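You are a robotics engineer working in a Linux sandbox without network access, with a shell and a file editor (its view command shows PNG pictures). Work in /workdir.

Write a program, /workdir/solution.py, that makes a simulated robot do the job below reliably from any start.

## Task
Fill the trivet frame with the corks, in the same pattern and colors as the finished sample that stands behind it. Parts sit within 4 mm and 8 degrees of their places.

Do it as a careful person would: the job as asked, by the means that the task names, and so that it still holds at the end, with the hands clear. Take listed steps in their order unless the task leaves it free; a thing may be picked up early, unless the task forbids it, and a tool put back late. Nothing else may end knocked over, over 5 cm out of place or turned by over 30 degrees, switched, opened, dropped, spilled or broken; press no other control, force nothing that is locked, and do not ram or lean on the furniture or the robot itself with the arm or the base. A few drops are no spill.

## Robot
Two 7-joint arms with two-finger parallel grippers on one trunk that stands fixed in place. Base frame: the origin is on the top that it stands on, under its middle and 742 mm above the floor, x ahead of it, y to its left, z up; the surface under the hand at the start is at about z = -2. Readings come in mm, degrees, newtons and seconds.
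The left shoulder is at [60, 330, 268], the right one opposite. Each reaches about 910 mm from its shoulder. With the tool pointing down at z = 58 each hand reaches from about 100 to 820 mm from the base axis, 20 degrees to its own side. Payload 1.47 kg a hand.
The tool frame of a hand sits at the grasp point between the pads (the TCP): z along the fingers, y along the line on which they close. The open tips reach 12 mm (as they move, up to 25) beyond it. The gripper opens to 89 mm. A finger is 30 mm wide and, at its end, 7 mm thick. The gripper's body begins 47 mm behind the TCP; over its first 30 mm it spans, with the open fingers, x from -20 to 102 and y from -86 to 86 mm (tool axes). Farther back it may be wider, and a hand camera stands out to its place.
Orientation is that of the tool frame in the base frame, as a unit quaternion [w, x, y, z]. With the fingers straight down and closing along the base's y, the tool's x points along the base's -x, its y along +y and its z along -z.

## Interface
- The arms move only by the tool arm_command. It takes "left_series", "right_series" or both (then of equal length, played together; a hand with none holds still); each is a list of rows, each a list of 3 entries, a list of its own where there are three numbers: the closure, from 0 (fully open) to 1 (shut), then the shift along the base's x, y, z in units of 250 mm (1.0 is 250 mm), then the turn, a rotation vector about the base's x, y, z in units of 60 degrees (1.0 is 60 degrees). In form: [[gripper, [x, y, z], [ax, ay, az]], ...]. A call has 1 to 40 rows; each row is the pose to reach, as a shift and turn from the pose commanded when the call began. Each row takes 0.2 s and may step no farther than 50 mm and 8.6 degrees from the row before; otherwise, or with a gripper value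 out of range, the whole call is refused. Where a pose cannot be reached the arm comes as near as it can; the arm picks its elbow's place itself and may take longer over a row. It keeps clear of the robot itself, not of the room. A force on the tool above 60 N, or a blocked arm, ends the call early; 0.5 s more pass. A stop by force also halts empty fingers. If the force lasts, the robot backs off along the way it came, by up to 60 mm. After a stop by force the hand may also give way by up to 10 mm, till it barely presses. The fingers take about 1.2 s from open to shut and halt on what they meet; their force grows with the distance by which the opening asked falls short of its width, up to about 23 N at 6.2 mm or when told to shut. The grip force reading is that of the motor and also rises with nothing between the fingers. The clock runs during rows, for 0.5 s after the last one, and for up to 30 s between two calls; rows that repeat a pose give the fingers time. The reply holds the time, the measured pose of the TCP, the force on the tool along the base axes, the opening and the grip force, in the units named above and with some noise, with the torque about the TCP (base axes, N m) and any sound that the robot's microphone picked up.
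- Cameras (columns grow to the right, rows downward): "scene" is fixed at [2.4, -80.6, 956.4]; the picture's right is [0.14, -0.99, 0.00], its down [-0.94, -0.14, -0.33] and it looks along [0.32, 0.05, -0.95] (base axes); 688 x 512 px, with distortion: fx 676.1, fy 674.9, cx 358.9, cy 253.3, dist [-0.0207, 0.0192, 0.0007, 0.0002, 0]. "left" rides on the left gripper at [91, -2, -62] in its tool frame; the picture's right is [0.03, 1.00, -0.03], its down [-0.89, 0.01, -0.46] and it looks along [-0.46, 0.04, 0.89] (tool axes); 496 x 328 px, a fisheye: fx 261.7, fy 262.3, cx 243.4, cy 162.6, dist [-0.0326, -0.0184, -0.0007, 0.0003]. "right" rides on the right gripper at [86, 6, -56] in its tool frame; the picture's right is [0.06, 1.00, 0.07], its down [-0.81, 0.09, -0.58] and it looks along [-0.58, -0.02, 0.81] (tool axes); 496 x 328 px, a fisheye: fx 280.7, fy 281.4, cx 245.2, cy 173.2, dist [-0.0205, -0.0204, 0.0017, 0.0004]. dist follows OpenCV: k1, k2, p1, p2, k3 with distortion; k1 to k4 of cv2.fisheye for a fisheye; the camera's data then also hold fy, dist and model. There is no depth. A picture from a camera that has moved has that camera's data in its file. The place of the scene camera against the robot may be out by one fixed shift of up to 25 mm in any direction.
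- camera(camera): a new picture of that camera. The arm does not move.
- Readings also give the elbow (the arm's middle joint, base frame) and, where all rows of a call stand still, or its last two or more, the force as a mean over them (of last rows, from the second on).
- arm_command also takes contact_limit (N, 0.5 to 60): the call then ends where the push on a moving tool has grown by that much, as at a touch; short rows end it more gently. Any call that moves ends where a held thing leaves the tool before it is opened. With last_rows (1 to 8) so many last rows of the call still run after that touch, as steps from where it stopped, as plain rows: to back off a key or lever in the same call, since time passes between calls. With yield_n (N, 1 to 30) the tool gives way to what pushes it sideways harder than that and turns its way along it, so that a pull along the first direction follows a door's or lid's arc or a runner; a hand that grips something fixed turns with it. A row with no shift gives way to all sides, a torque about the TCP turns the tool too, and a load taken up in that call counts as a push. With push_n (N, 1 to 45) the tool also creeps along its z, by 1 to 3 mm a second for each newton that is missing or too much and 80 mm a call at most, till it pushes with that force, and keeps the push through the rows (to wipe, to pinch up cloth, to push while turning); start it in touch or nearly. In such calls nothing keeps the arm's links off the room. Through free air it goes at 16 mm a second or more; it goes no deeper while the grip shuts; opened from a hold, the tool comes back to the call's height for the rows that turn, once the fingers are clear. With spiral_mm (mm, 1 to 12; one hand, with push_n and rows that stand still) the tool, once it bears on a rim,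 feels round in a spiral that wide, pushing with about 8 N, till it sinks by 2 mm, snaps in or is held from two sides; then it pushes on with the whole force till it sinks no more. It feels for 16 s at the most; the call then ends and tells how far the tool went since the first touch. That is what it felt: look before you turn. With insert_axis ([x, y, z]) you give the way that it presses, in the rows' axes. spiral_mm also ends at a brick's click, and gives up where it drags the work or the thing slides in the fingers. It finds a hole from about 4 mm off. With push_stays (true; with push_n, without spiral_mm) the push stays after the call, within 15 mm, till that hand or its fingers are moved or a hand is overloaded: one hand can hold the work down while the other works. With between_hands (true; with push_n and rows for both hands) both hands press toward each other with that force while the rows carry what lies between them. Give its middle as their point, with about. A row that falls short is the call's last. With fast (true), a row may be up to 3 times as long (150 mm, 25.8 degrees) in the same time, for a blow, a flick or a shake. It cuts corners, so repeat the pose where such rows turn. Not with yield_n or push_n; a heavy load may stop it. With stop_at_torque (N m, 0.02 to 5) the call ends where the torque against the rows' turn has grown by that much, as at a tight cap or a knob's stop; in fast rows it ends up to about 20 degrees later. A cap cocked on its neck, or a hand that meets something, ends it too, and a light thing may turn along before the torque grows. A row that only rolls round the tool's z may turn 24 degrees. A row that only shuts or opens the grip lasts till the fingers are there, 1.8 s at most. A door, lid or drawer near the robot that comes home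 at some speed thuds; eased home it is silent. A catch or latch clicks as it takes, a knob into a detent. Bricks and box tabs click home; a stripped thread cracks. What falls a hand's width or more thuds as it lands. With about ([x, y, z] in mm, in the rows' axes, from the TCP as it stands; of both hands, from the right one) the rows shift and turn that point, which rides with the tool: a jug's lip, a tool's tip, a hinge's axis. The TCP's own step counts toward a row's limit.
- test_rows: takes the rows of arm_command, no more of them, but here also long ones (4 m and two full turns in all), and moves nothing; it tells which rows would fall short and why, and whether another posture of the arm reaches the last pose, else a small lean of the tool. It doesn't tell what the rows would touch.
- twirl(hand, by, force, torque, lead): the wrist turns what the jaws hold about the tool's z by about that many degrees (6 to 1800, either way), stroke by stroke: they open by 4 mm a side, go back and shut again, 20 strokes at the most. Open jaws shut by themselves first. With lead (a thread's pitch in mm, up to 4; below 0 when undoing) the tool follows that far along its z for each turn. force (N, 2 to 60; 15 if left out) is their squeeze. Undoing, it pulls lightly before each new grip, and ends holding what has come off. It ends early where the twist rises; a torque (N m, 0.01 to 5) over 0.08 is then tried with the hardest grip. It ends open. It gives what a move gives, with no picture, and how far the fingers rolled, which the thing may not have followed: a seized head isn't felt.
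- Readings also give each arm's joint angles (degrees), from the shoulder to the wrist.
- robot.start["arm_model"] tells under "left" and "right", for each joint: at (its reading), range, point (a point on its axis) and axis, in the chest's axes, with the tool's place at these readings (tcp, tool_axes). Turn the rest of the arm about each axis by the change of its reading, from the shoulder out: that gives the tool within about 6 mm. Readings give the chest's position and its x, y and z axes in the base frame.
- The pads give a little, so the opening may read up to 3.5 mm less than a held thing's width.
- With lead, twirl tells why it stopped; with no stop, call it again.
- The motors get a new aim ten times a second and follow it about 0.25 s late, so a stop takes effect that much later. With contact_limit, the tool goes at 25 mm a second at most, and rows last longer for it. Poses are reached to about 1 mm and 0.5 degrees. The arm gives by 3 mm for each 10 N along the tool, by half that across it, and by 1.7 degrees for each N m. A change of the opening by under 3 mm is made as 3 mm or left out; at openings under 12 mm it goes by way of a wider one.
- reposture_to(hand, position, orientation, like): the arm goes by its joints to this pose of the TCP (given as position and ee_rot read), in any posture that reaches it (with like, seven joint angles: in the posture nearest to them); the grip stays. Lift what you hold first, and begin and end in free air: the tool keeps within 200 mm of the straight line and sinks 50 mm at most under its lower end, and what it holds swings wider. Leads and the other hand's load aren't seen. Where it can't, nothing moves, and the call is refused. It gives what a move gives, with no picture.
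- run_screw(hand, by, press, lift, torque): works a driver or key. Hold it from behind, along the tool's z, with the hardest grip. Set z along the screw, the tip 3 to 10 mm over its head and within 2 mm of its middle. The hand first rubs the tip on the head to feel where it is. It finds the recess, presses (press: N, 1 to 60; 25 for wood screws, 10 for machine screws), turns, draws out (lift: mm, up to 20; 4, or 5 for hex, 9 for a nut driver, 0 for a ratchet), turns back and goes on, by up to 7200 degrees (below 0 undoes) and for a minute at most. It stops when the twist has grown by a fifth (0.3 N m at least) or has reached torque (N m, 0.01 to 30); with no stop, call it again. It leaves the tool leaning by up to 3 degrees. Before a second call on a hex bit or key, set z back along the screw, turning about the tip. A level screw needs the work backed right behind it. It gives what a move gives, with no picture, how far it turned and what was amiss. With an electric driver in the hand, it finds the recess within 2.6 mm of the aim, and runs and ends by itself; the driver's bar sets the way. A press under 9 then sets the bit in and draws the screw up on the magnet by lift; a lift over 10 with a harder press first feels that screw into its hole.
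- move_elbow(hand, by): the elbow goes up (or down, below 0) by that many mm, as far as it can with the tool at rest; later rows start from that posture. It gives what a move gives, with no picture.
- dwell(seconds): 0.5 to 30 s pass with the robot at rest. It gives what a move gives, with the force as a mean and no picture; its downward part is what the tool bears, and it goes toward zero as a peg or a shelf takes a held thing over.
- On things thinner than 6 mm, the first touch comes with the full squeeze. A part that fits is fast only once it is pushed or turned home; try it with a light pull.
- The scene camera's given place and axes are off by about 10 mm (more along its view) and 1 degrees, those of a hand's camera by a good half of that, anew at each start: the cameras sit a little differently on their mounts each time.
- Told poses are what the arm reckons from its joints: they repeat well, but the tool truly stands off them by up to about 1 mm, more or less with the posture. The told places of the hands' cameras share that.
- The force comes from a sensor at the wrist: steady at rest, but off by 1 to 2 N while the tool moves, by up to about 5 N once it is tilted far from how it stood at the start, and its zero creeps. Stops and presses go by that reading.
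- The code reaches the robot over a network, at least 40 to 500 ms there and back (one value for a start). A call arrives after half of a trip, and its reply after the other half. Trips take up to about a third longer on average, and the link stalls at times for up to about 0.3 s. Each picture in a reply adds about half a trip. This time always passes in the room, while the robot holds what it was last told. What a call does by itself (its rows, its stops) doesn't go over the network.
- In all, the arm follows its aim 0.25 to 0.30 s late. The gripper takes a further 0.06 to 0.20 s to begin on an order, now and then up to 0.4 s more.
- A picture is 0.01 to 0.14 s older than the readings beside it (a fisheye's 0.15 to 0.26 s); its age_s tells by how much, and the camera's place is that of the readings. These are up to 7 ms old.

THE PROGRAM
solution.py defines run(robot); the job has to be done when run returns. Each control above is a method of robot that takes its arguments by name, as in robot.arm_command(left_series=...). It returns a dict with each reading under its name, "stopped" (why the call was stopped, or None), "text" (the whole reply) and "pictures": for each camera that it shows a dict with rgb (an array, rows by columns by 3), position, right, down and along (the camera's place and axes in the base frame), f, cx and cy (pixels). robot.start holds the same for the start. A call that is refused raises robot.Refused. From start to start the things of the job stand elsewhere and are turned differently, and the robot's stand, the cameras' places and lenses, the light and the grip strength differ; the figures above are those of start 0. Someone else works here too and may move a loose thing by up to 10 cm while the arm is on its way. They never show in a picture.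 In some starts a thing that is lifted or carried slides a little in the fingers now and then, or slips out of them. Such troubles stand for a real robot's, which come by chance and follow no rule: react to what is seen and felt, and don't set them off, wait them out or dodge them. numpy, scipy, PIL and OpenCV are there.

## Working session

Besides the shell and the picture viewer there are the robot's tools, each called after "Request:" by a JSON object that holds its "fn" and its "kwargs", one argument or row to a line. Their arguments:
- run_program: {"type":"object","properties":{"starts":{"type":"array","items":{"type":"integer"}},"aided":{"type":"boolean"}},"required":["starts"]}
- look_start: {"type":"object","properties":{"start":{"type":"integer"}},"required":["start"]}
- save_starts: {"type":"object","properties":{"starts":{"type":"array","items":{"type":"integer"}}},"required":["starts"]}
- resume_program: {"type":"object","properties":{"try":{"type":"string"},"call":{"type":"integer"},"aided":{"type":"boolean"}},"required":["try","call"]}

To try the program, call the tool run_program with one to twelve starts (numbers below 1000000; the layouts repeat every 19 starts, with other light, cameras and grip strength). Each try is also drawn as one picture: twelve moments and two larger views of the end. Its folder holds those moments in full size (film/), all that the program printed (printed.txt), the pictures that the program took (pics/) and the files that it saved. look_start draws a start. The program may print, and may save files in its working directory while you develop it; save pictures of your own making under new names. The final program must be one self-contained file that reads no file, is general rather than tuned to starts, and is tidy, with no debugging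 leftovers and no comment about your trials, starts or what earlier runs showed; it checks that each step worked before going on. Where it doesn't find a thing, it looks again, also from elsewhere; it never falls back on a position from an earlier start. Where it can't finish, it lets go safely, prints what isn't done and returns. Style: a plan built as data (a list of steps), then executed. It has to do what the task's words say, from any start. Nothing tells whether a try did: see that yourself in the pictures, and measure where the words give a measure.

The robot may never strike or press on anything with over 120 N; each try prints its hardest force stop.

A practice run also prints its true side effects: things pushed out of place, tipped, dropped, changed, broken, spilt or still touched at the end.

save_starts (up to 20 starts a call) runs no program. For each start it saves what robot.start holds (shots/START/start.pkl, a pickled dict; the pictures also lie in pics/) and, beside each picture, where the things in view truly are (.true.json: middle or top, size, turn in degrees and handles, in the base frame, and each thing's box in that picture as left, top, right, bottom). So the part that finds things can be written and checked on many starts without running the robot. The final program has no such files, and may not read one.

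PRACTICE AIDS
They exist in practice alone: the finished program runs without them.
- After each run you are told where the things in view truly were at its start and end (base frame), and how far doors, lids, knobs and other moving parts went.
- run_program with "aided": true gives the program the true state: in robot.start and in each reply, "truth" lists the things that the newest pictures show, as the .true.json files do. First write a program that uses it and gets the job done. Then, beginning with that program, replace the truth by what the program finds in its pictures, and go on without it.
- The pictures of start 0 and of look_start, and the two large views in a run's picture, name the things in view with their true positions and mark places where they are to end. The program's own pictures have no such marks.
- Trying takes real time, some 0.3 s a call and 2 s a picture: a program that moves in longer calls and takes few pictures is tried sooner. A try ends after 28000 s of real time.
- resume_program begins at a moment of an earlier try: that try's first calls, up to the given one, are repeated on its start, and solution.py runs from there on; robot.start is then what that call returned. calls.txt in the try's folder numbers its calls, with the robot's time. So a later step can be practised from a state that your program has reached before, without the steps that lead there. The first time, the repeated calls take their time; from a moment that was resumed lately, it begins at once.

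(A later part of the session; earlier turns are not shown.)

```bash
cd /workdir && cat dev/src/i_hand.py dev/src/j_job.py
```

```text
# ---------------------------------------------------------------- handling corks

GRIP_DEPTH = 7.0
HOVER = 52.0
LEANS = (0, 10, -10, 20, -20, 30, -30, 40, -40)
HIGHEST_FALL = 7.0
DETOUR = 9.0  # the cost of laying a cork aside to take it anew

Grip = namedtuple("Grip", "arm cork pose width opening by_ends")


def hand_rotation(closing_line, lean):
    """Fingers as nearly down as they can be while closing along this line, then leant about it."""
    camera_side = unit(np.cross(Z, closing_line))
    return np.array([camera_side, closing_line, np.cross(camera_side, closing_line)]).T @ turn(lean * Y)


def awkwardness(bench, arm, pose, opening):
    """A cost for working in this pose: leaning, sticking out, being far from the last pose or having failed."""
    if bench.body_headroom(pose, opening) < 3:
        return np.inf
    lean = angle_between(pose.rotation[:, 2], Z)
    roll = abs(wrap(heading(pose.position - arm.shoulder) - heading(pose.rotation[:, 0])))
    failed = 1.5 * bench.failures_near(pose.position) + sum(4.0 * (apart(pose, other) < 12) for other in bench.failures)
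    crowding = max(220 - distance(pose.position[:2], other.shoulder[:2]) for other in bench.arms if other is not arm)
    excess = np.maximum(0.0, [bench.exposure(pose, opening) - 45, roll - 140, crowding])
    return lean / 8 + np.sum(excess / (8, 20, 12)) + apart(pose, arm.aim) / 200 + failed


def grips(bench, arm, cork, by_ends):
    """The ways in which the fingers get at a cork, by its ends or its sides, each with a cost."""
    upright = abs(cork.axis[2]) > 0.7
    if by_ends and upright:
        return
    level = unit(cork.axis * (1, 1, abs(cork.axis[2]) > 0.07))
    lines = [level] if by_ends else DIRECTIONS[:12:2] if upright else [unit(np.cross(Z, level))]
    width = (CORK_LENGTH if by_ends else 2 * CORK_RADIUS) * cork.scale
    depth = tip_reach(width) + (CORK_RADIUS * cork.scale - GRIP_DEPTH if by_ends else -3.0)
    obstacles = bench.obstacles(cork.position, but=cork)
    for closing_line, sense, lean in itertools.product(lines, (1, -1), LEANS[-4:] if upright else LEANS):
        rotation = hand_rotation(sense * closing_line, lean)
        centred = Pose(cork.position - depth * rotation[:, 2], rotation)
        cost = awkwardness(bench, arm, centred, width + 12)
        for shift, spare in itertools.product((0, 5, -5), (12, 6)) if cost < np.inf else ():
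            pose = shifted(centred, shift * rotation[:, 0])
            lowest = placed(pose, lattice([-15, 15], [0], tip_reach(width)))[..., 2].min()
            room = min(finger_clearance(pose, width, width + spare, obstacles),
                       lowest - cork.position[2] + CORK_RADIUS * cork.scale)
            if room > 0.5:
                yield (cost + abs(shift) / 4 + (12 - spare) / 4 + max(0.0, 3 - room),
                       Grip(arm, cork, pose, width, width + spare, by_ends))


def best_grip(options):
    """The cheapest of these grips that the arm can reach, or None."""
    for _, grip in sorted(options, key=lambda option: option[0]):
        if grip.arm.can_go(backed(grip.pose, HOVER), grip.pose):
            return grip
    return None


def best_pose(arm, options):
    """Of these pairs of a cost and a pose, the cheapest pose to which the arm can come down, or None."""
    for cost, pose in sorted(options, key=lambda option: option[0]):
        if cost < np.inf and arm.can_go(shifted(pose, 45 * Z), pose):
            return pose
    return None


def review_grip(bench, planned):
    """From right over a cork, see exactly how it lies now and suit the grip to that."""
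    note_corks(bench, planned.arm.look(), [planned.cork])
    corks = [cork for cork in bench.loose if cork.likeness > CERTAIN and cork.stained == planned.cork.stained
             and distance(cork.position, planned.cork.position) < 15]
    return best_grip((cost, grip) for cork in corks for cost, grip in grips(bench, planned.arm, cork, planned.by_ends)
                     if apart(grip.pose, planned.pose) < 35)


def pick(bench, planned):
    """Take a cork up. False, with nothing touched, if it does not lie as expected."""
    arm = planned.arm
    with bench.attempt(planned.pose):
        arm.set_fingers(planned.opening)
        bench.travel(arm, backed(planned.pose, HOVER))
        grip = planned if planned.cork in bench.strays() else review_grip(bench, planned)
        if grip is None:
            debug("not as expected", planned.cork.position, round(planned.cork.likeness, 1))
            bench.failures.append(planned.pose)
            return False
        debug("pick", arm.side, grip.cork.position, round(grip.cork.likeness, 1), "z", grip.pose.rotation[:, 2], grip.by_ends, seen_from(grip.pose, grip.cork.position), round(grip.opening))
        arm.set_fingers(grip.opening)
        if not (arm.move(backed(grip.pose, 22), guard=4.5) and arm.move(grip.pose, 2.0, guard=2.5)):
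            raise Setback("the fingers met something on their way down")
        arm.set_fingers(grip.width - 8)
        if abs(arm.width - grip.width) > 3.5:
            arm.set_fingers(grip.opening)
            raise Setback("the fingers did not close on the cork as expected")
    bench.grip = grip
    bench.loose.remove(grip.cork)
    on_board = 15 < grip.cork.position[2] - bench.table < 24 and not bench.frame.covers(grip.cork.position, 30)
    if on_board and grip.by_ends and abs(grip.cork.axis[2]) < 0.07:
        bench.vacated.append(grip.cork)
        bench.fence_in(grip.cork.surface(10.0))
    if not arm.play(line(arm.aim, shifted(grip.pose, 14 * Z), 7.0) + line(shifted(grip.pose, 14 * Z), backed(grip.pose, 36), 9.0)):
        raise Setback("the cork did not come up")
    return True


def release_pose(bench, arm, slot, held):
    """The best pose for letting go, into a slot, a cork held at this place in the tool frame; or None."""
    meant = bench.frame.cork_in(slot)
    length, obstacles = CORK_LENGTH * meant.scale, bench.obstacles(meant.position)
    options = []
    for sense, lean in itertools.product((1, -1), (0, 7, -7, 14, -14, 21, -21, 28, -28)):
        rotation = hand_rotation(sense * meant.axis, lean)
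        for fall in np.arange(0.3, HIGHEST_FALL + max(0, tip_reach(length) + 4 - held[2]), 0.5):
            pose = Pose(meant.position + fall * Z - rotation @ held, rotation)
            if finger_clearance(pose, length - 2, length + 4, obstacles) > 0.5:
                options.append((fall + awkwardness(bench, arm, pose, length), pose))
                break
    return best_pose(arm, options)


def see_held(bench, view, held):
    """The cork between the fingers; it may have slid from held, its place in the tool frame."""
    guess = replace(bench.grip.cork, position=placed(view.tool, held), axis=view.tool.rotation[:, 1])
    fits = [fit_cork([view], guess, (1.0, slide, slide, 2.0, 2.0)) for slide in (2.0, 6.0)]
    cork = max(fits, key=lambda fit: fit.likeness)
    if cork.likeness < LIKELY or not holding(bench):
        raise Setback("the cork does not show between the fingers")
    return cork


def holding(bench):
    return bench.grip is not None and bench.grip.arm.width > bench.grip.width - 4


def line_up(bench, slot, held, goal):
    """Bring the cork over its slot, as one picture of both shows them. Gives held and goal anew."""
    arm = bench.grip.arm
    for _ in range(4):
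        bench.travel(arm, shifted(goal, 30 * Z))
        view = arm.look()
        cork = see_held(bench, view, held)
        if not sight_frame(bench, view, [cork]) and not bench.failures_near(goal.position):
            raise Setback("the frame does not show where it was")
        held, before = seen_from(view.tool, cork.position), goal
        goal = release_pose(bench, arm, slot, held)
        if goal is None:
            break
        debug("seat", slot[:2], "held", held, round(cork.likeness, 1), "frame", bench.frame.position, round(bench.frame.yaw, 1), round(bench.frame.support, 2), "off", seen_from(arm.pose, goal.position), "z", goal.rotation[:, 2])
        if apart(goal, before) < 15:
            return held, goal
    raise Setback("the cork cannot be brought over its slot")


def seat(bench, slot, goal):
    """Lower the held cork into a slot, feeling lengthwise for the way in, and let it go."""
    arm, held = bench.grip.arm, seen_from(bench.grip.pose, bench.grip.cork.position)
    with bench.attempt(goal):
        for lengthwise in (0.0, 0.0, 1.2, -1.2, 0.0):
            held, goal = line_up(bench, slot, held, goal)
            seated = bench.frame.cork_in(slot).position[2]
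            fall = placed(goal, held)[2] - seated
            arrived = lower(arm, shifted(goal, lengthwise * goal.rotation[:, 1]), max(16 - fall, 5))
            height = placed(arm.pose, held)[2] - seated
            debug("  down", arrived, "height", round(height, 1), "off", seen_from(arm.pose, goal.position))
            if not holding(bench):
                raise Setback("the cork slipped out")
            if arrived or height < 5.5 or (lengthwise and height > 15):
                break
        if height > 15:
            raise Setback("something is in the way over the slot")
    let_go(bench)


def lower(arm, goal, pause):
    """Go down to a pose until a touch; at the height pause over it, make up for the joints' slack."""
    above = shifted(goal, pause * Z)
    if not arm.move(above, 4.0, guard=2.5):
        return False
    return arm.move(shifted(goal, (above.position - arm.pose.position) * FLAT), 1.5, guard=2.0)


def let_go(bench):
    arm = bench.grip.arm
    arm.set_fingers(bench.grip.width + 4)
    bench.grip = None
    arm.move(backed(arm.aim, 20), 4.0)
    arm.opening = FULL_OPENING
    arm.move(shifted(arm.aim, 30 * Z))


def lay_aside(bench, for_arms=()):
    """Put the held cork down where another has lain, within reach of one of these arms if any are named."""
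    grip, arm = bench.grip, bench.grip.arm
    held, held_axis = seen_from(grip.pose, grip.cork.position), grip.cork.axis @ grip.pose.rotation
    options = []
    for place in bench.vacated:
        if bench.frame.covers(place.position, 30) or any(distance(cork.position, place.position) < 40 for cork in bench.loose):
            continue
        regrips = (option for other in for_arms for option in grips(bench, other, place, True) if option[0] < DETOUR - 2)
        if for_arms and not best_grip(regrips):
            continue
        obstacles = bench.obstacles(place.position)
        closing_line = unit(place.axis * FLAT if grip.by_ends else np.cross(Z, place.axis))
        for sense, lean in itertools.product((1, -1), LEANS):
            rotation = hand_rotation(sense * closing_line, lean)
            slope = abs(rotation[2] @ held_axis)
            pose = Pose(place.position + slope * CORK_LENGTH / 2 * Z - rotation @ held, rotation)
            if finger_clearance(pose, grip.width, grip.width + 4, obstacles) > 1:
                options.append((30 * slope + awkwardness(bench, arm, pose, grip.width), pose))
    pose = best_pose(arm, options)
    if pose is None:
        raise Setback("there is no place to lay the cork aside")
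    with bench.attempt(pose):
        bench.travel(arm, shifted(pose, 35 * Z))
        lower(arm, pose, 8.0)
        if not holding(bench) or arm.pose.position[2] > pose.position[2] + 8:
            raise Setback("the cork could not be laid aside")
    let_go(bench)
    note_corks(bench, arm.look())


def roll(bench, cork, start, end):
    """Roll a cork under the flat of the fingertips; it goes half as far as they do."""
    opening = 12.0
    height = cork.position[2] + CORK_RADIUS * cork.scale + tip_reach(opening)
    poses = [Pose(start * FLAT + height * Z, hand_rotation(sense * unit(cork.axis * FLAT), 0)) for sense in (1, -1)]
    for arm in bench.arms_for(start):
        pose = best_pose(arm, [(awkwardness(bench, arm, pose, opening), pose) for pose in poses])
        if pose is not None and arm.can_go(pose, shifted(pose, (end - start) * FLAT)):
            break
    else:
        raise Setback("neither arm can reach the cork to roll it")
    arm.set_fingers(opening)
    bench.travel(arm, backed(pose, 40))
    touched = not (arm.move(backed(pose, 12), guard=4.5) and arm.move(backed(pose, -4), 1.2, guard=2.0))
    debug("roll", arm.side, touched, seen_from(pose, arm.pose.position), end - start)
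    if touched:
        arm.wipe(shifted(arm.aim, (end - start) * FLAT), 3.0)
    debug("  end", seen_from(pose, arm.pose.position))
    arm.move(backed(arm.aim, 35))


# ---------------------------------------------------------------- the job

SPARE_ROUNDS = 14

Step = namedtuple("Step", "purpose action arguments tries", defaults=[(), 1])


def choose_cork(bench, stained, able):
    """The best grip on a loose cork of this colour; one by its ends and by an able arm is preferred."""
    def options(arm, by_ends):
        return [(cost + 4 * max(0.0, CERTAIN - cork.likeness) + DETOUR * (not by_ends or arm not in able), grip)
                for cork in bench.loose if cork.stained == stained and np.sign(arm.shoulder[1]) * cork.position[1] > -260
                for cost, grip in grips(bench, arm, cork, by_ends)]

    direct = [option for arm in able for option in options(arm, True)]
    return (best_grip(option for option in direct if option[0] < DETOUR)
            or best_grip(direct + [option for arm in bench.arms for by_ends in (False, True)
                                   if not by_ends or arm not in able for option in options(arm, by_ends)]))


def fetch(bench, stained, able):
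    """Have one of the able arms take a cork by its ends; one that cannot be taken so is first laid ready."""
    for _ in range(5):
        grip = choose_cork(bench, stained, able)
        if not grip:
            survey(bench)
            grip = choose_cork(bench, stained, able)
        if not grip:
            break
        if pick(bench, grip):
            if grip.by_ends and grip.arm in able:
                return
            lay_aside(bench, able)
    raise Setback("no fitting cork can be taken")


def fill(bench, slot):
    """Fetch a cork, lay it in a slot and see that it lies there."""
    bench.tries[slot] += 1
    scale = bench.frame.scale
    held = (tip_reach(CORK_LENGTH * scale) + CORK_RADIUS * scale - GRIP_DEPTH) * Z
    able = [arm for arm in bench.arms if release_pose(bench, arm, slot, held)]
    if not able:
        raise Setback("neither arm can reach the slot")
    fetch(bench, slot.stained, able)
    grip = bench.grip
    goal = release_pose(bench, grip.arm, slot, seen_from(bench.grip.pose, bench.grip.cork.position))
    seat(bench, slot, goal or release_pose(bench, grip.arm, slot, held))
    view = grip.arm.look()
    sight_frame(bench, view, [bench.frame.cork_in(slot)])
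    cork = fit_cork([view], bench.frame.cork_in(slot), (1.5, 2.0, 3.0, 4.0, 7.0))
    debug("  check", (cork.position - bench.frame.cork_in(slot).position) @ bench.frame.rotation, round(angle_between(cork.axis, bench.frame.cork_in(slot).axis), 1), round(cork.likeness, 1), round(bench.frame.support, 2))
    if cork.likeness < LIKELY or not lies_in(bench, cork, slot):
        raise Setback("the cork is not seen to lie in its slot")
    bench.filled.add(slot)


def put_right(bench, cork):
    """Roll a stray cork into its slot if it is nearly there; else take it out, or roll it to where that can be done."""
    earlier = bench.failures_near(cork.position)
    bench.failures.append(Pose(cork.position, np.eye(3)))
    homes = [home.position for home in map(bench.frame.cork_in, bench.open_slots())
             if home.stained == cork.stained and angle_between(home.axis, cork.axis) < 22
             and distance(home.position, cork.position) < 14 and cork.position[2] < home.position[2] + 8]
    grip = best_grip(option for arm in bench.arms for by_ends in (True, False) for option in grips(bench, arm, cork, by_ends))
    if homes and earlier % 4 < 2:
        home = min(homes, key=lambda home: distance(home, cork.position))
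        roll(bench, cork, 2 * cork.position - home, home)
    elif grip:
        pick(bench, grip)
        lay_aside(bench)
    else:
        way = min((bench.frame.at(PITCH * np.append(cell, 0)) * FLAT - cork.position * FLAT for cell in CELLS), key=np.linalg.norm)
        roll(bench, cork, cork.position, cork.position + 2 * np.clip(way, -CORK_RADIUS, CORK_RADIUS))


def free_hand(bench):
    """After a setback: come up from the work and put back whatever is still held."""
    for arm in bench.out:
        if bench.headroom(arm.aim, arm.opening) < 0:
            arm.play(line(arm.aim, backed(arm.aim, 40), 8.0))
    if holding(bench):
        lay_aside(bench)
    bench.grip = None


def set_down(bench):
    """As a last resort, lower a held cork until it touches something and let it go there."""
    if holding(bench):
        arm = bench.grip.arm
        arm.move(shifted(arm.aim, (bench.table + 36 - arm.aim.position[2]) * Z), 3.0, guard=2.5)
        let_go(bench)
    bench.grip = None


def withdrawal(bench):
    return [Step(f"fold the {arm.side} arm away", Bench.park, (arm,), 3) for arm in bench.arms]


def preparation(bench):
    return [*[Step(f"lift the {arm.side} hand clear", Bench.lift_clear, (arm,), 2) for arm in bench.arms],
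            *withdrawal(bench),
            Step("find the frame", find_frame, tries=2),
            *[Step(f"calibrate the {arm.side} camera", calibrate, (arm,), 2) for arm in bench.arms],
            Step("read the sample", read_pattern, tries=2),
            Step("find the corks", survey, tries=2)]


def remaining_work(bench):
    """The steps that are left, as far as is known: plain corks first, slots that gave trouble last."""
    def order(slot):
        middle = bench.frame.at(PITCH * np.append(slot.cell, 0))
        return bench.tries[slot] // 6, slot.stained, min(distance(middle, arm.shoulder) for arm in bench.arms), slot

    if bench.strays() and bench.open_slots():
        return [Step("put a stray cork right", put_right, (bench.strays()[0],))]
    return [Step(f"fill {describe(slot)}", fill, (slot,)) for slot in sorted(bench.open_slots(), key=order)]


def describe(slot):
    return f"{'stained' if slot.stained else 'plain'} slot {'AB'[slot.half > 0]} of cell {slot.cell}"


RELEASE = [Step("free the hand", free_hand, tries=3)]
LAST_RESORT = [Step("set the cork down", set_down, tries=2)]
REVIEW = [Step("inspect the frame", inspect, tries=2)]


def execute(bench, plan):
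    """Carry out the steps in order. False as soon as one has failed in all its tries."""
    for step in plan:
        print(step.purpose)
        for _ in range(step.tries):
            try:
                step.action(bench, *step.arguments)
                break
            except Setback as setback:
                print(f"  {setback}")
        else:
            return False
    return True


def run(robot):
    bench = Bench(robot)
    going = execute(bench, preparation(bench))
    most, spare = 0, SPARE_ROUNDS
    while going and spare and bench.open_slots():
        if not execute(bench, remaining_work(bench)) and not execute(bench, RELEASE):
            execute(bench, LAST_RESORT)
        going = execute(bench, REVIEW)
        most, spare = max(most, len(bench.filled)), SPARE_ROUNDS if len(bench.filled) > most else spare - 1
    execute(bench, withdrawal(bench))
    if not bench.slots:
        print("Not done: no cork has been laid in the frame.")
    elif bench.open_slots():
        print("Not done:", ", ".join(map(describe, bench.open_slots())))
    else:
        print("Done: the frame is filled like the sample." if going else "Not done: the last inspection of the frame.")
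```

```bash
cd /workdir && cat dev/src/c_view.py dev/src/d_cork.py dev/src/e_frame.py dev/src/f_sample.py
```

```text
# ---------------------------------------------------------------- pictures

PROFILE_STEP = 0.25
WARM, STAINED = 0.2, 0.1
TABLE_TINT = np.array([1.07, 1.01, 0.92])  # each camera is balanced so that the table shows like this


def warmth(rgb):
    """High on wood and cork, near zero on the table and the cells' floor, in light and shade."""
    return (rgb[..., 0] - rgb[..., 2]) / (rgb[..., 0] + rgb[..., 2] + 12)


def staining(rgb):
    """Positive on a wine-stained cork, about zero or less on everything else in the kit."""
    return (rgb[..., 0] + 2 * rgb[..., 2] - 3 * rgb[..., 1]) / (rgb.sum(-1) + 18)


def kit_coloured(rgb):
    return (warmth(rgb) > WARM) | (staining(rgb) > STAINED)


def sample(image, pixels):
    flat = pixels.reshape(len(pixels), -1, 2).astype(np.float32)
    values = cv2.remap(image, flat, None, cv2.INTER_CUBIC, borderMode=cv2.BORDER_REPLICATE)
    return values.reshape(pixels.shape[:-1] + image.shape[2:])


class View:
    """A picture with its camera; mount corrects the camera's told place and axes, gains its colours."""

    def __init__(self, picture, mount=np.zeros(6), tool=None, opening=FULL_OPENING, gains=1.0):
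        self.picture, self.tool, self.opening = picture, tool, opening
        self.rgb = np.asarray(picture["rgb"] * gains, np.float32)
        told = Pose(np.array(picture["position"]),
                    np.array([picture["right"], picture["down"], picture["along"]]).T)
        self.camera = Pose(placed(told, mount[:3]), told.rotation @ turn(mount[3:]))

    def project(self, points):
        local = seen_from(self.camera, points)
        flat = local[..., :2] / np.maximum(local[..., 2:], 1.0)
        radius = np.linalg.norm(flat, axis=-1, keepdims=True) + 1e-9
        k = self.picture.get("dist", np.zeros(5))
        if self.picture.get("model") == "fisheye":
            angle = np.arctan(radius)
            flat = flat * angle / radius * np.polyval([k[3], k[2], k[1], k[0], 1], np.minimum(angle, 1.3) ** 2)
        else:
            flat = flat * np.polyval([k[4], k[1], k[0], 1], np.minimum(radius, 1.0) ** 2)
        focal = self.picture["f"], self.picture.get("fy", self.picture["f"])
        return flat * focal + (self.picture["cx"], self.picture["cy"])

    def ground(self, height):
        """A lattice of points at this height, about three pixels apart in the picture."""
        angles = lattice(np.arange(-1.0, 1.0, 0.011), np.arange(-0.66, 0.66, 0.011))
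        radius = np.linalg.norm(angles, axis=-1, keepdims=True)
        rays = (angles * np.sinc(radius / np.pi) + np.cos(radius) * Z) @ self.camera.rotation.T
        return self.camera.position + rays * (height - self.camera.position[2]) / np.minimum(rays[..., 2:], -0.01)

    @cached_property
    def usable(self):
        """The pixels that show the room rather than the fingers or the lens's black corners."""
        regions = ndimage.label(cv2.blur(self.rgb, (3, 3)).max(-1) < 9)[0]
        corners = regions[::regions.shape[0] - 1, ::regions.shape[1] - 1]
        hidden = np.isin(regions, corners[corners > 0]).astype(np.uint8)
        if self.tool is not None:
            half, tip = self.opening / 2, tip_reach(self.opening)
            for side, (width, thickness, end) in itertools.product((-1, 1), FINGER_PARTS):
                box = lattice([-width, width], [side * half, side * (half + thickness)], [tip - end, tip - 60])
                self.fill(hidden, placed(self.tool, box), 1)
        return ndimage.binary_erosion(hidden == 0, iterations=3).astype(np.uint8)

    @lru_cache(maxsize=8)
    def strokes(self, blur):
        """Each pixel's dark line and edge, both as vectors at twice the angle of their normals."""
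        if blur:
            return cv2.GaussianBlur(self.strokes(0.0), (0, 0), blur)
        logs = cv2.GaussianBlur(np.log(self.rgb + 15), (0, 0), 0.7) * np.float32((0.7, 0.7, 0.4))
        down, right = np.gradient(logs, axis=(0, 1))
        edge = ((right + 1j * down) ** 2).sum(-1)
        red = logs[..., 0]
        depth = cv2.morphologyEx(red, cv2.MORPH_BLACKHAT, np.ones((5, 5), np.uint8))
        bend = cv2.Sobel(red, -1, 2, 0) - cv2.Sobel(red, -1, 0, 2) + 2j * cv2.Sobel(red, -1, 1, 1)
        slope = np.sqrt(np.abs(edge))
        fields = [self.usable * size * np.exp(1j * np.angle(field))
                  for size, field in ((np.log1p(depth / 0.03), bend), (2.2 * slope / (slope + 0.05), edge))]
        return np.dstack([part for field in fields for part in (field.real, field.imag)]).astype(np.float32)

    def fill(self, image, points, value):
        pixels = np.round(self.project(points.reshape(-1, 3))).astype(np.int32)
        cv2.fillConvexPoly(image, cv2.convexHull(pixels), value)

    def shows(self, points, corks=()):
        """Which points lie in the picture, and not behind the fingers or these corks."""
        usable = self.usable.copy()
        for cork in corks:
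            self.fill(usable, cork.surface(1.5), 0)
        pixels = np.clip(np.round(self.project(points)), 0, np.array(usable.shape[::-1]) - 1).astype(int)
        return usable[pixels[..., 1], pixels[..., 0]] > 0

    def colours(self, points):
        return np.maximum(sample(self.rgb, self.project(points)), 0)

    def profiles(self, points, tangents, reach):
        """Colours across edges: the edges' pixels, their normals, the offsets and the colours there."""
        pixels = self.project(points)
        along = unit(self.project(points + 0.5 * tangents) - pixels)
        normals = along[:, ::-1] * (1, -1)
        offsets = np.arange(-reach - 2.5, reach + 2.6, PROFILE_STEP)
        across = pixels[:, None] + offsets[:, None] * normals[:, None]
        colours = np.mean([sample(self.rgb, across + shift * along[:, None]) for shift in (-1, 0, 1)], axis=0)
        return pixels, normals, offsets, np.maximum(colours, 0)


def derivative(profiles, order=1, blur=0.7):
    return ndimage.gaussian_filter1d(profiles - profiles.mean(1, keepdims=True), blur / PROFILE_STEP,
                                     axis=1, order=order, mode="nearest") / PROFILE_STEP ** order


def strongest(response, offsets, reach):
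    """Offset and height of each profile's best peak within reach; nearer peaks are preferred."""
    peaks = (response >= ndimage.maximum_filter1d(response, 3, axis=1)) & (np.abs(offsets) <= reach)
    best = np.argmax(response * peaks * (1 - 0.5 * (offsets / reach) ** 2), axis=1)
    return offsets[best], (response * peaks)[np.arange(len(best)), best]


# ---------------------------------------------------------------- corks

LIKELY, CERTAIN = 5.0, 6.2


@dataclass(eq=False)
class Cork:
    position: np.ndarray
    axis: np.ndarray
    scale: float
    stained: bool = False
    likeness: float = 0.0

    def surface(self, grow=0.0):
        side = unit(np.cross(self.axis, Z if abs(self.axis[2]) < 0.9 else X))
        angles = np.radians(np.arange(0, 360, 15))[:, None]
        ring = (CORK_RADIUS * self.scale + grow) * (np.cos(angles) * side + np.sin(angles) * np.cross(side, self.axis))
        return (self.spine(CORK_LENGTH / 2 * self.scale + grow)[:, None] + ring).reshape(-1, 3)

    def spine(self, half):
        return self.position + np.linspace(-half, half, 13)[:, None] * self.axis

    def overlaps(self, other):
        return cdist(self.spine(14 * self.scale), other.spine(14 * other.scale)).min() < 16 * self.scale

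    def echoes(self, other, eye):
        """Whether this is just the other cork again, taken to be nearer or farther as seen from eye."""
        aside = np.linalg.norm(np.cross(other.position - eye, unit(self.position - eye)))
        return aside < 10 * self.scale and angle_between(self.axis, other.axis) < 30


def cork_strokes(eye, positions, axes, scale, count):
    """Points along the two rings, sides and ends of corks and over their bodies, as seen from eye."""
    steps, ones = np.linspace(-1, 1, count), np.ones(count)
    strokes = [[(sign * RING_OFFSET * ones, np.arcsin(0.96 * steps), CORK_RADIUS * ones),
                (19 * steps, sign * 1.51 * ones, CORK_RADIUS * ones),
                (sign * (CORK_LENGTH / 2 - 0.3) * ones, steps, (CORK_RADIUS - 1.5) * ones),
                (sign * (CORK_LENGTH / 2 - 0.3) * ones, steps + np.pi, (CORK_RADIUS - 1.0) * ones),
                (13 * steps, sign * 0.55 * steps, CORK_RADIUS * ones)] for sign in (-1, 1)]
    along, angle, radius = np.transpose(strokes, (2, 1, 0, 3)).reshape(3, -1, count)
    local = scale * np.stack([along, radius * np.cos(angle), radius * np.sin(angle)], axis=-1)
    sides = unit(np.cross(axes, eye - positions))
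    return positions[:, None, None] + local @ np.stack([axes, np.cross(sides, axes), sides], axis=1)[:, None]


def cork_likeness(view, positions, axes, scale, blur=0.0, count=13):
    """How well the picture shows two dark rings, an outline and an even body for each of these corks."""
    pixels = view.project(cork_strokes(view.camera.position, positions, axes, scale, count))
    seen = sample(view.strokes(blur), pixels)
    x, y = np.moveaxis(unit(np.gradient(pixels, axis=2)), -1, 0)
    doubled = np.stack([y * y - x * x, -2 * x * y], axis=-1)
    rings = (seen[:, :2, :, :2] * doubled[:, :2]).sum(-1).mean(-1)
    sides, near, far = np.split((seen[:, 2:8, :, 2:] * doubled[:, 2:8]).sum(-1).mean(-1), 3, axis=1)
    body = np.linalg.norm(seen[:, 8:, :, 2:], axis=-1).mean((1, 2))
    return (1.2 * rings.sum(1) + 0.5 * rings.min(1) + 0.7 * sides.sum(1) + 0.5 * sides.min(1)
            + 0.7 * np.maximum(near, far).sum(1) - 2.0 * body)


def fit_cork(views, guess, freedom=(2.5, 2.5, 6.0, 10.0, 7.0)):
    """The likeliest cork near a guess; freedom is in mm along, across and in depth, then turn and tilt."""
    side = unit(np.cross(Z if abs(guess.axis[2]) < 0.9 else X, guess.axis))
    shifts = np.array([guess.axis, side, unit(sum(view.camera.position - guess.position for view in views))])
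    turns = np.radians([side, np.cross(guess.axis, side)])
    random = np.random.default_rng(0)
    mean, spread = np.zeros(5), 0.4 * np.eye(5)
    for blur in [1.0] * 3 + [0.0] * 6:
        tries = random.multivariate_normal(mean, spread, 200)
        positions = guess.position + (tries * freedom)[:, :3] @ shifts
        axes = unit(guess.axis + (tries * freedom)[:, 3:] @ turns)
        likeness = np.mean([cork_likeness(view, positions, axes, guess.scale, blur) for view in views], axis=0)
        best = np.argsort(0.08 * (tries ** 2).sum(1) - likeness)[:20]
        spread = (tries[best] - mean).T @ (tries[best] - mean) / len(best)
        mean = tries[best].mean(0)
    cork = Cork(positions[best].mean(0), unit(axes[best].mean(0)), guess.scale)
    colour = np.median([view.colours(cork.spine(12.0)) for view in views], axis=(0, 1))
    cork.stained = bool(staining(colour) > STAINED)
    cork.likeness = float(likeness[best[0]] + cork.stained) if kit_coloured(colour) else 0.0
    return cork


def find_corks(view, height, scale, wanted):
    """What may be corks with their middles at about this height, at places that pass the test wanted."""
    places = view.ground(height)
    possible = kit_coloured(view.colours(places)) & view.shows(places) & wanted(places)
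    possible &= np.linalg.norm(places - view.camera.position, axis=-1) < 1.8 * (view.camera.position[2] - height)
    if not possible.any():
        return []
    axes = [turn(yaw * Z) @ X for yaw in range(0, 180, 12)]
    likeness = np.zeros(possible.shape + (len(axes),))
    for index, axis in enumerate(axes):
        likeness[possible, index] = cork_likeness(view, places[possible], np.tile(axis, (possible.sum(), 1)), scale, 1.5, 5)
    peaks = np.argwhere((likeness == ndimage.maximum_filter(likeness, 3, mode="wrap")) & (likeness > 1.0))
    peaks = sorted(peaks, key=lambda peak: -likeness[tuple(peak)])[:50]
    return [fit_cork([view], Cork(places[i, j], axes[k], scale)) for i, j, k in peaks]


def blending(view, cork):
    """The share of what lies round a cork that is of its own colour."""
    around = cork.scale * DIRECTIONS[:, :2] @ [33 * cork.axis, 20 * np.cross(Z, cork.axis)]
    measure = staining if cork.stained else warmth
    own = np.median(measure(view.colours(cork.spine(12.0))))
    return np.mean(measure(view.colours(cork.position + around)) > 0.6 * own)


def distinct(corks, views):
    """The likely ones of these corks; of several in one place or line of sight, the likeliest."""
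    def same(cork, other):
        return cork.overlaps(other) or all(cork.echoes(other, view.camera.position) for view in views)

    kept = []
    for cork in sorted(corks, key=lambda cork: -cork.likeness):
        if cork.likeness > LIKELY and not any(same(cork, other) for other in kept):
            kept.append(cork)
    return kept


# ---------------------------------------------------------------- the frame

Slot = namedtuple("Slot", "cell half stained along_y")


@dataclass(eq=False)
class Frame:
    """The trivet frame: its pose is that of the middle of its floor."""
    position: np.ndarray
    rotation: np.ndarray
    scale: float
    support: float = 0.0

    @property
    def yaw(self):
        return heading(self.rotation[:, 0])

    @property
    def table(self):
        return self.position[2] - FLOOR_HEIGHT * self.scale

    def at(self, points):
        """Where points given in the kit's proportions lie."""
        return placed(self, self.scale * np.asarray(points, float))

    def covers(self, points, grow=0.0):
        return np.abs(seen_from(self, points)[..., :2]).max(-1) < FRAME_HALF * self.scale + grow

    def top(self, points):
        """The height of the frame under these points; -inf beside it."""
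        local = np.abs(seen_from(self, points)[..., :2]) / self.scale
        on_divider = (np.abs(local - PITCH / 2) < (PITCH - CELL) / 2).any(-1)
        height = np.select([local.max(-1) > FRAME_HALF, local.max(-1) > INNER_HALF, on_divider],
                           [-np.inf, RIM_HEIGHT, DIVIDER_HEIGHT], 0.0)
        return self.position[2] + self.scale * height

    def cork_in(self, slot):
        """A cork as it is to lie in this slot."""
        along, across = (Y, X) if slot.along_y else (X, Y)
        middle = PITCH * np.append(slot.cell, 0) + CORK_RADIUS * (slot.half * across + Z)
        return Cork(self.at(middle), self.rotation @ along, self.scale, slot.stained)

    def borders(self, eye):
        """Points where wood borders on floor or table as seen from eye, and the ways into the wood."""
        eye = seen_from(self, eye) / self.scale
        points, inward = [], []
        for out in (X, Y, -X, -Y):
            along = np.cross(Z, out)
            outer_height = RIM_HEIGHT if eye @ out < FRAME_HALF else 0.0
            for place in np.linspace(-0.92, 0.92, 24):
                points.append(FRAME_HALF * (out + place * along) + outer_height * Z)
                inward.append(-out)
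            for (row, column), place in itertools.product(CELLS, np.linspace(-0.36, 0.36, 6)):
                wall = row * PITCH + CELL / 2
                height = 0.0 if eye @ out < wall else RIM_HEIGHT if row == 1 else DIVIDER_HEIGHT
                points.append(wall * out + (column * PITCH + place * CELL) * along + height * Z)
                inward.append(out)
        return self.at(points), np.array(inward) @ self.rotation.T


def fit_frame(view, guess, filled=(), corks=(), stiffness=(0, 0, 0, 100, 100, 0)):
    """Draw a guess of the frame onto its edges; support tells what share of them was found.

    The corks in the filled slots and the other corks hide edges; stiffness ties the pose to the guess."""
    def moved(change):
        return replace(guess, position=guess.position + change[:3], rotation=turn(change[3:]) @ turn(guess.yaw * Z))

    change = np.zeros(6)
    for reach in (7, 4, 2, 1.5):
        frame = moved(change)
        points, inward = frame.borders(view.camera.position)
        beside = points - 1.5 * inward
        rays = view.camera.position - beside
        steps = beside[:, None] + np.arange(1.0, 14.0)[:, None] * (rays / rays[:, 2:])[:, None]
        visible = view.shows(beside, [*map(frame.cork_in, filled), *corks]) & (frame.top(steps) < steps[..., 2]).all(1)
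        if visible.sum() < 20:
            return replace(guess, support=0.0)
        points, inward = points[visible], inward[visible]
        pixels, normals, offsets, colours = view.profiles(points, np.cross(inward, Z), reach)
        rise = derivative(warmth(colours))
        contrast = np.linalg.norm(derivative(colours) * (0.3, 0.5, 1.0), axis=-1)
        offset, strength = strongest((rise if reach > 2 else contrast) * (rise > 0.015), offsets, reach)
        found = strength > 0
        local, targets = seen_from(frame, points[found]), (pixels + offset[:, None] * normals)[found]

        def misses(change):
            return ((view.project(placed(moved(change), local)) - targets) * normals[found]).sum(1)

        change = robust_fit(misses, change, np.add(stiffness, 0.01), reach / 4)
    found[found] = np.abs(misses(change)) < 0.9
    crosswise = np.abs(inward @ frame.rotation[:, 0]) > 0.5
    support = min((found[group].sum() + 4) / (group.sum() + 8) for group in (crosswise, ~crosswise))
    return replace(moved(change), support=support)


def spot_frame(view, around, span, scales, yaw=0.0, filled=()):
    """Rough guesses of the frame near a place, best first; filled lists the slots that hold corks."""
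    size = 2.5
    steps = np.arange(-span - 100, span + 100, size)
    ground = around + lattice(steps, steps, DIVIDER_HEIGHT)
    warm = cv2.GaussianBlur(np.clip(warmth(view.rgb), 0, 0.6), (0, 0), 0.8)
    warm = cv2.GaussianBlur(sample(warm, view.project(ground)) * view.shows(ground), (0, 0), 1.0)
    warm += np.indices(warm.shape).sum(0) % 2 * np.float32(0.06)
    patch = lattice(np.arange(-39, 40) * size, np.arange(-39, 40) * size)
    best, guesses = [], []
    options = list(itertools.product(yaw + np.arange(-45, 45, 3.0), scales))
    for yaw, scale in options:
        local = (patch @ turn(yaw * Z))[..., :2] / scale
        wood = np.abs(local).max(-1) < FRAME_HALF
        template = wood.astype(np.float32)
        for cell in CELLS:
            inside = np.abs(local - np.multiply(cell, PITCH)).max(-1) < CELL / 2 - 1
            template[inside] = 0.15 + 0.3 * sum(slot.cell == cell for slot in filled)
        best.append(cv2.matchTemplate(warm, cv2.GaussianBlur(template, (0, 0), 1.0), cv2.TM_CCOEFF_NORMED))
    match, choice = np.max(best, axis=0), np.argmax(best, axis=0)
    for i, j in zip(*np.nonzero((match == ndimage.maximum_filter(match, 15)) & (match > 0.35))):
        yaw, scale = options[choice[i, j]]
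        guesses.append(Frame(ground[i + 39, j + 39] - DIVIDER_HEIGHT * Z, turn(yaw * Z), scale, float(match[i, j])))
    return sorted(guesses, key=lambda frame: -frame.support)[:3]


def turned_like(frame, yaw):
    """The same square frame, described with the quarter turn that brings it nearest to yaw."""
    return replace(frame, rotation=frame.rotation @ turn(90 * round(wrap(yaw - frame.yaw) / 90) * Z))


def solve_mount(views, frames):
    """The camera's mount error and the frame that make sightings from several poses agree.

    Returns the mount, the frame and the largest disagreement that is left."""
    def misses(values):
        rows = []
        for view, frame in zip(views, frames):
            camera = View(view.picture, values[:6]).camera
            position = placed(camera, seen_from(view.camera, frame.position) * values[10] / frame.scale)
            rotation = camera.rotation @ view.camera.rotation.T @ frame.rotation
            rows.append(np.r_[position - values[6:9], 2.5 * turn_between(turn(values[9] * Z), rotation)])
        return np.array(rows)

    start = np.r_[np.zeros(6), frames[0].position, frames[0].yaw, frames[0].scale]
    values = least_squares(lambda v: np.r_[misses(v).ravel(), 0.06 * v[:3], 0.5 * v[3:6]], start, x_scale="jac").x
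    return values[:6], Frame(values[6:9], turn(values[9] * Z), values[10], 1.0), np.abs(misses(values)).max()


def long_rail_evidence(view, frame):
    """For each corner in sight, how much more its joint looks as if the long rails ran along x."""
    evidence = []
    for signs in itertools.product((-1, 1), repeat=2):
        darkness = []
        for along, across in ((X, Y), (Y, X)):
            seam = INNER_HALF * across + (INNER_HALF + np.linspace(3, 9, 5))[:, None] * along
            points = frame.at(seam * (*signs, 0) + RIM_HEIGHT * Z)
            if view.shows(points).all():
                _, _, offsets, colours = view.profiles(points, frame.rotation @ along, 1.0)
                ridge = derivative(np.log(colours[..., 0] + 12), 2).mean(0)
                darkness.append(ridge[np.abs(offsets) <= 1].max())
        if len(darkness) == 2:
            evidence.append(darkness[0] - darkness[1])
    return evidence


# ---------------------------------------------------------------- the sample

SAMPLE_SLOPE, SAMPLE_MIDDLE = 60.0, 120.0


@dataclass
class Sample:
    """The finished trivet on its stand; x runs up its face and y along the rail it stands on.

    pattern tells for each cell whether its corks are stained and whether they lie along y."""
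    position: np.ndarray
    yaw: float
    scale: float
    pattern: dict = None

    def at(self, points):
        face = Pose(self.position, turn(self.yaw * Z) @ turn(-SAMPLE_SLOPE * Y))
        return placed(face, self.scale * points)

    def top(self, points, grow=0.0):
        """The height of the sample and its stand under these points; -inf beside them."""
        local, grow = (points - self.position) @ turn(self.yaw * Z) / self.scale, grow / self.scale
        depth, side = local[..., 0], np.abs(local[..., 1])
        height = np.interp(depth + grow, [-45, 40], [-75, 78])
        over = (side < FRAME_HALF + grow) & (depth > -58 - grow) & (depth < 115 + grow)
        return np.where(over, self.position[2] + self.scale * height, -np.inf)

    def hides(self, points, eye):
        """Which points lie under the sample or, as seen from eye, behind it."""
        sight = points + np.multiply.outer(np.linspace(0, 0.7, 15), eye - points)
        return (self.top(sight, 4.0) > sight[..., 2]).any(0)


def read_sample(view, frame):
    """Find the sample behind the frame; its pattern stays None unless every cell reads clearly."""
    smooth = cv2.GaussianBlur(view.rgb, (0, 0), 1.5)
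    stained = np.clip((staining(smooth) - 0.05) / 0.15, 0, 1)
    plain = np.clip((warmth(smooth) - 0.12) / 0.12, 0, 1) * (1 - stained)
    kinds = np.where(view.usable[..., None] > 0, np.dstack([stained, plain]), np.float32(0.4))
    middles = PITCH * np.pad(CELLS, ((0, 0), (0, 1)))
    inside = (middles[:, None, None] + lattice([-18, 0, 18], [-18, 0, 18])).reshape(-1, 3)
    rim = np.array([(INNER_HALF + 4) * out + place * np.cross(Z, out)
                    for out in (X, Y, -X, -Y) for place in np.linspace(-66, 66, 9)])

    def match(places, yaw):
        points = places[:, None] + Sample(np.zeros(3), yaw, frame.scale).at(np.vstack([inside, rim]))
        seen = sample(kinds, view.project(points))
        cells = seen[:, :len(inside)].reshape(len(places), 9, -1, 2).mean(2)
        return (cells * (2.0, 1.0)).max(-1).sum(-1) + 3 * seen[:, len(inside):, 1].mean(1)

    height = frame.table + SAMPLE_MIDDLE * frame.scale
    places = lattice(frame.position[0] + np.arange(130, 440, 7), frame.position[1] + np.arange(-280, 280, 7), height)
    places, yaws = places.reshape(-1, 3), np.arange(-50, 51, 10.0)
    matches = np.array([match(places, yaw) for yaw in yaws])
    yaw, place = np.unravel_index(matches.argmax(), matches.shape)
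    position, yaw = places[place], yaws[yaw]
    for step in (3.0, 2.0, 1.0):
        places = position + step * lattice(*[np.arange(-2, 3)] * 3).reshape(-1, 3)
        yaws = yaw + step * np.arange(-2, 3)
        matches = np.array([match(places, yaw) for yaw in yaws]) - 1e-3 * (places[:, 2] - height) ** 2
        yaw, place = np.unravel_index(matches.argmax(), matches.shape)
        position, yaw = places[place], yaws[yaw]

    found = Sample(position, yaw, frame.scale)
    steps = np.arange(-14, 15, 2.0)
    points = found.at(middles[:, None, None] + lattice(steps, steps))
    shares = sample(kinds, view.project(points)).mean((1, 2))
    brightness = np.log(view.colours(points)[..., 0] + 12)
    grooves = np.array([profile[:, np.abs(steps) > 7].mean(1) - profile[:, np.abs(steps) < 5].min(1)
                        for profile in (brightness.mean(2), brightness.mean(1))])
    if shares.max(1).min() > 0.7 and np.abs(grooves[0] - grooves[1]).min() > 0.05:
        found.pattern = {cell: (bool(share[0] > share[1]), bool(groove[0] > groove[1]))
                         for cell, share, groove in zip(CELLS, shares, grooves.T)}
    return found
```

```bash
cd /workdir && cat dev/h.py dev/rec.py dev/ed.py dev/rep.sh dev/pics.py dev/call.py; ls; ls runs 2>/dev/null | tail -30
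```

```text
import glob,pickle,json,time,sys,os
exec(''.join(open(f).read() for f in sorted(glob.glob('/workdir/dev/src/*.py'))))
np.set_printoptions(precision=2,suppress=True,linewidth=200)
def load(d):
    log,vs=pickle.load(open(d+'/log.pkl','rb')); out=[]
    for v in vs:
        r=log[v['call']][2]; w=View(r['pictures'][v['side']],v['mount'],Pose(*v['tool']),v['opening'],v.get('gains',1.0)); w.tag=v['tag']; w.side=v['side']; w.truth=r.get('truth'); w.call=v['call']; w.extra=v; out.append(w)
    return log,out
def sheet(ims,name,cols=4,z=1):
    ims=[cv2.resize(np.clip(i,0,255).astype(np.uint8),None,fx=z,fy=z,interpolation=cv2.INTER_CUBIC) for i in ims]
    while len(ims)%cols: ims.append(0*ims[0])
    cv2.imwrite(name,np.vstack([np.hstack(ims[i:i+cols]) for i in range(0,len(ims),cols)])[...,::-1])
def dots(im,px,c=(0,255,0),z=1):
    for p in px.reshape(-1,2):
        x,y=np.round((p+.5)*z-.5).astype(int)
        if 0<=x<im.shape[1] and 0<=y<im.shape[0]: im[y,x]=c
    return im
def label(im,t,p=(3,12),c=(0,255,0)): cv2.putText(im,str(t),tuple(int(x) for x in p),0,.4,c,1); return im
def unproject(v,px,z):
    p=v.picture; K=np.array([[p['f'],0,p['cx']],[0,p['fy'],p['cy']],[0,0,1]]); px=np.array(px,float).reshape(-1,1,2)
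    u=(cv2.fisheye.undistortPoints(px,K,np.array(p['dist'])) if p.get('model')=='fisheye' else cv2.undistortPoints(px,K,np.array(p['dist'])))[:,0]
    r=np.c_[u,np.ones(len(u))]@v.camera.rotation.T
    return v.camera.position+r*((z-v.camera.position[2])/r[:,2:])
def dataset():
    out=[]
    for d in pickle.load(open('/workdir/dev/set.pkl','rb')):
        v=View(d['picture'],d['mount'],Pose(*d['tool']),d['opening']); v.run=d['run'][9:]; v.side=d['side']; v.tag=d['tag']; v.frame=Frame(*d['frame'])
        T=list(d['truth'])
        for t in d['seen']:
            if 'cork' in t['name'] and min(distance(np.array(t['centre']),np.array(k['centre'])) for k in T)>5: T.append(t)
        v.truth=T; out.append(v)
    return out
def draw(im,v,c,col=(0,255,0),z=1):
    px=v.project(cork_strokes(v.camera.position,c.position[None],c.axis[None],c.scale,9))[0,:6]
    for p in px: cv2.polylines(im,[np.round(((p+.5)*z-.5)*16).astype(np.int32)],False,col,1,cv2.LINE_AA,4)
    return im
class FakeRobot:
    def __init__(s,n=0): s.start=pickle.load(open(f'/workdir/shots/{n}/start.pkl','rb'))
def restore(log,v):
    class R: start=dict(log[0][2])
    last=[r for n,k,r in log[:v.call] if isinstance(r,dict) and 'left_position' in r][-1]; R.start.update({k:x for k,x in last.items() if k.startswith(('left','right'))})
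    b=Bench(R); s=v.extra['state']; b.frame=s['frame'] and Frame(*s['frame']); b.sample=s['sample'] and Sample(*s['sample']); b.table=s['table']; b.fence[:]=s['fence']; b.frame and adopt_frame(b,b.frame)
    b.slots=[Slot(*x) for x in s['slots']]; b.filled={Slot(*x) for x in s['filled']}; b.loose=[Cork(*x) for x in s['loose']]; b.vacated=[Cork(*x) for x in s['vacated']]
    for a,m in zip(b.arms,s['mounts']): a.mount=m; a.opening=a.width
    b.out=[a for a in b.arms if a.side==v.side]
    return b
debug=print
def at_call(log,vs,c,side):
    "bench as after call c (state of the next picture's eve)"
    import copy
    v=copy.copy([v for v in vs if v.call>c][0]); v.call=c+1; v.side=side
    return restore(log,v)
def why(b,arm,goal):
    ends,o=(arm.aim,goal),arm.opening
    print('ends',arm.aim.position,goal.position,np.array([b.headroom(p,o) for p in ends]),np.array([b.exposure(p,o) for p in ends]))
    for rise in (0, 20, 45, 80, 130, 200, 280):
        height = min(pose.position[2] for pose in ends) + rise
        up, down = b.way_out(arm.aim, o, height), b.way_out(goal, o, height)[::-1]
        start, end, up, down = up[-1], down[0], up[1:], down[1:]
        first, last = arm.follow(arm.joints, up), arm.posture(end)
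        if first is None or last is None: print(rise,first is None,last is None); continue
        arc=arm.arc(first,last); E=np.array([b.overhang(p,o) for p in arc])
        print(rise,np.round(first),np.round(last),arm.follow(last,down) is None,round(min(b.headroom(p,o) for p in arc+up+down)),round(E.max()),15*E.max(0).argmax())


class _Rec:
    def __init__(s, robot):
        s._r = robot; s.start = robot.start; s.Refused = robot.Refused; s.log = [('start', {}, dict(robot.start))]
    def __getattr__(s, name):
        def call(**kw):
            try: r = getattr(s._r, name)(**kw)
            except s.Refused as e:
                s.log.append((name, kw, str(e))); print('  #REFUSED', name, e); raise
            s.log.append((name, kw, dict(r)))
            extra = [l[:150] for l in r.get('text', '').split('\n') if not l.startswith(('t:', 'left', 'right', 'chest', 'taken', 'pictures', 'hardest', 'stops so', 'head')) and 'as much as was asked' not in l]
            if extra: print('  #', name, extra)
            for h in ('left', 'right'):
                if h + '_elbow' in r and (r[h + '_elbow'][2] < 380 or r[h + '_elbow'][0] < -100): print('  # elbow', h, r[h + '_elbow'])
            return r
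        return call
_run = run
_views = []
_look = Arm.look
_init = Bench.__init__
def _keep(self, robot):
    global _bench
    _bench = self; _init(self, robot)
Bench.__init__ = _keep
def _state():
    b = _bench; f = b.frame; s = b.sample; ck = lambda cs: [(c.position, c.axis, c.scale, c.stained, c.likeness) for c in cs]
    return dict(frame=f and (f.position, f.rotation, f.scale), sample=s and (s.position, s.yaw, s.scale, s.pattern), table=b.table, fence=b.fence, slots=[tuple(x) for x in b.slots], filled=[tuple(x) for x in b.filled],
                loose=ck(b.loose), vacated=ck(b.vacated), mounts=[a.mount for a in b.arms], holding=bool(b.grip))
def _logged(self):
    import sys
    v = _look(self); f = sys._getframe(1)
    if f.f_code.co_name == 'look_at': f = f.f_back
    _views.append(dict(call=len(self.robot.log) - 1, side=self.side, mount=self.mount.copy(), gains=self.gains.copy(), tool=tuple(self.pose), opening=self.width, tag=f.f_code.co_name, state=_state())); return v
Arm.look = _logged
def debug(*a): print('   ', *a)
def run(robot):
    import pickle, traceback, builtins
    rec = _Rec(robot)
    np.set_printoptions(precision=1, suppress=True, linewidth=200, legacy='1.25')
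    globals()['print'] = lambda *a: builtins.print(f'[{len(rec.log) - 1}]', *a)
    try: _run(rec)
    except Exception: builtins.print(traceback.format_exc())
    finally:
        print('cpu', round(time.process_time()))
        pickle.dump((rec.log, _views), open('log.pkl', 'wb')); builtins.print('\n' * 3000)
import re
def sub(f,a,b,n=1):
    p='/workdir/dev/src/'+f+'.py'; s=open(p).read(); assert s.count(a)>=1,(f,a); assert n==0 or s.count(a)==n,(f,a,s.count(a)); open(p,'w').write(s.replace(a,b))
def cut(f,a,b,new):
    "replace from marker a up to (not including) marker b (None: end)"
    p='/workdir/dev/src/'+f+'.py'; s=open(p).read(); i=s.index(a); j=s.index(b,i+1) if b else len(s); open(p,'w').write(s[:i]+new+s[j:])
#!/bin/sh
# brief report of runs: only the unusual lines
for d in /workdir/runs/$1*; do echo "== $(basename $d)"; grep -v '^$' $d/printed.txt | grep -v '\] fold\|\] lift\|\] find the\|\] calibrate\|\] read the\|\] fill \|  pick\|  seat\|  down\|  check\|\] free the\|\] inspect the\|\] put a' | sed 's/array//g; s/; the commanded pose is now the measured one//' | cut -c1-${2:-170} | uniq | head -${3:-30}; done
exec(open('/workdir/dev/h.py').read())
# usage: pics.py run zoom cols call call ...
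log,vs=load('runs/'+sys.argv[1]); z=float(sys.argv[2]); cols=int(sys.argv[3]); ims=[]
for c in sys.argv[4:]:
    v=min(vs,key=lambda v:abs(v.call-int(c))); im=np.clip(v.rgb,0,255).astype(np.uint8).copy(); label(im,f'{v.call} {v.tag}'); ims.append(im)
sheet(ims,'/workdir/o.png',cols,z)
exec(open('/workdir/dev/h.py').read())
# usage: call.py run side call...
log,vs=load('runs/'+sys.argv[1]); h=sys.argv[2]
for c in sys.argv[3:]:
    n,k,r=log[int(c)]
    if isinstance(r,str): print(c,n,{a:np.array(b) for a,b in k.items()},r); continue
    rows=k.get(h+'_series')
    print(c,n,(len(rows),np.array(rows[-1][1])*250,np.array(rows[-1][2])*60) if rows else np.array(k.get('position',[])),k.get('contact_limit',''),'->',r.get(h+'_position'),r.get(h+'_joint angles'),r.get(h+'_contact_force'),r.get(h+'_width'),[l[-110:] for l in r['text'].split('\n') if 'asked' in l or 'short' in l or 'reach' in l or 'stopped' in l])
dev
o.png
o2.png
pics
runs
shots
solution.py
start0
010_start10
011_start0
011_start10
012_start59
012_start60
012_start61
012_start68
012_start73
012_start74
013_start60
014_start69
014_start70
014_start72
014_start73
014_start74
014_start79
015_start100
015_start101
015_start102
015_start103
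015_start104
015_start109
015_start113
015_start96
018_start203
018_start212
018_start213
018_start216
018_start217
018_start237
```

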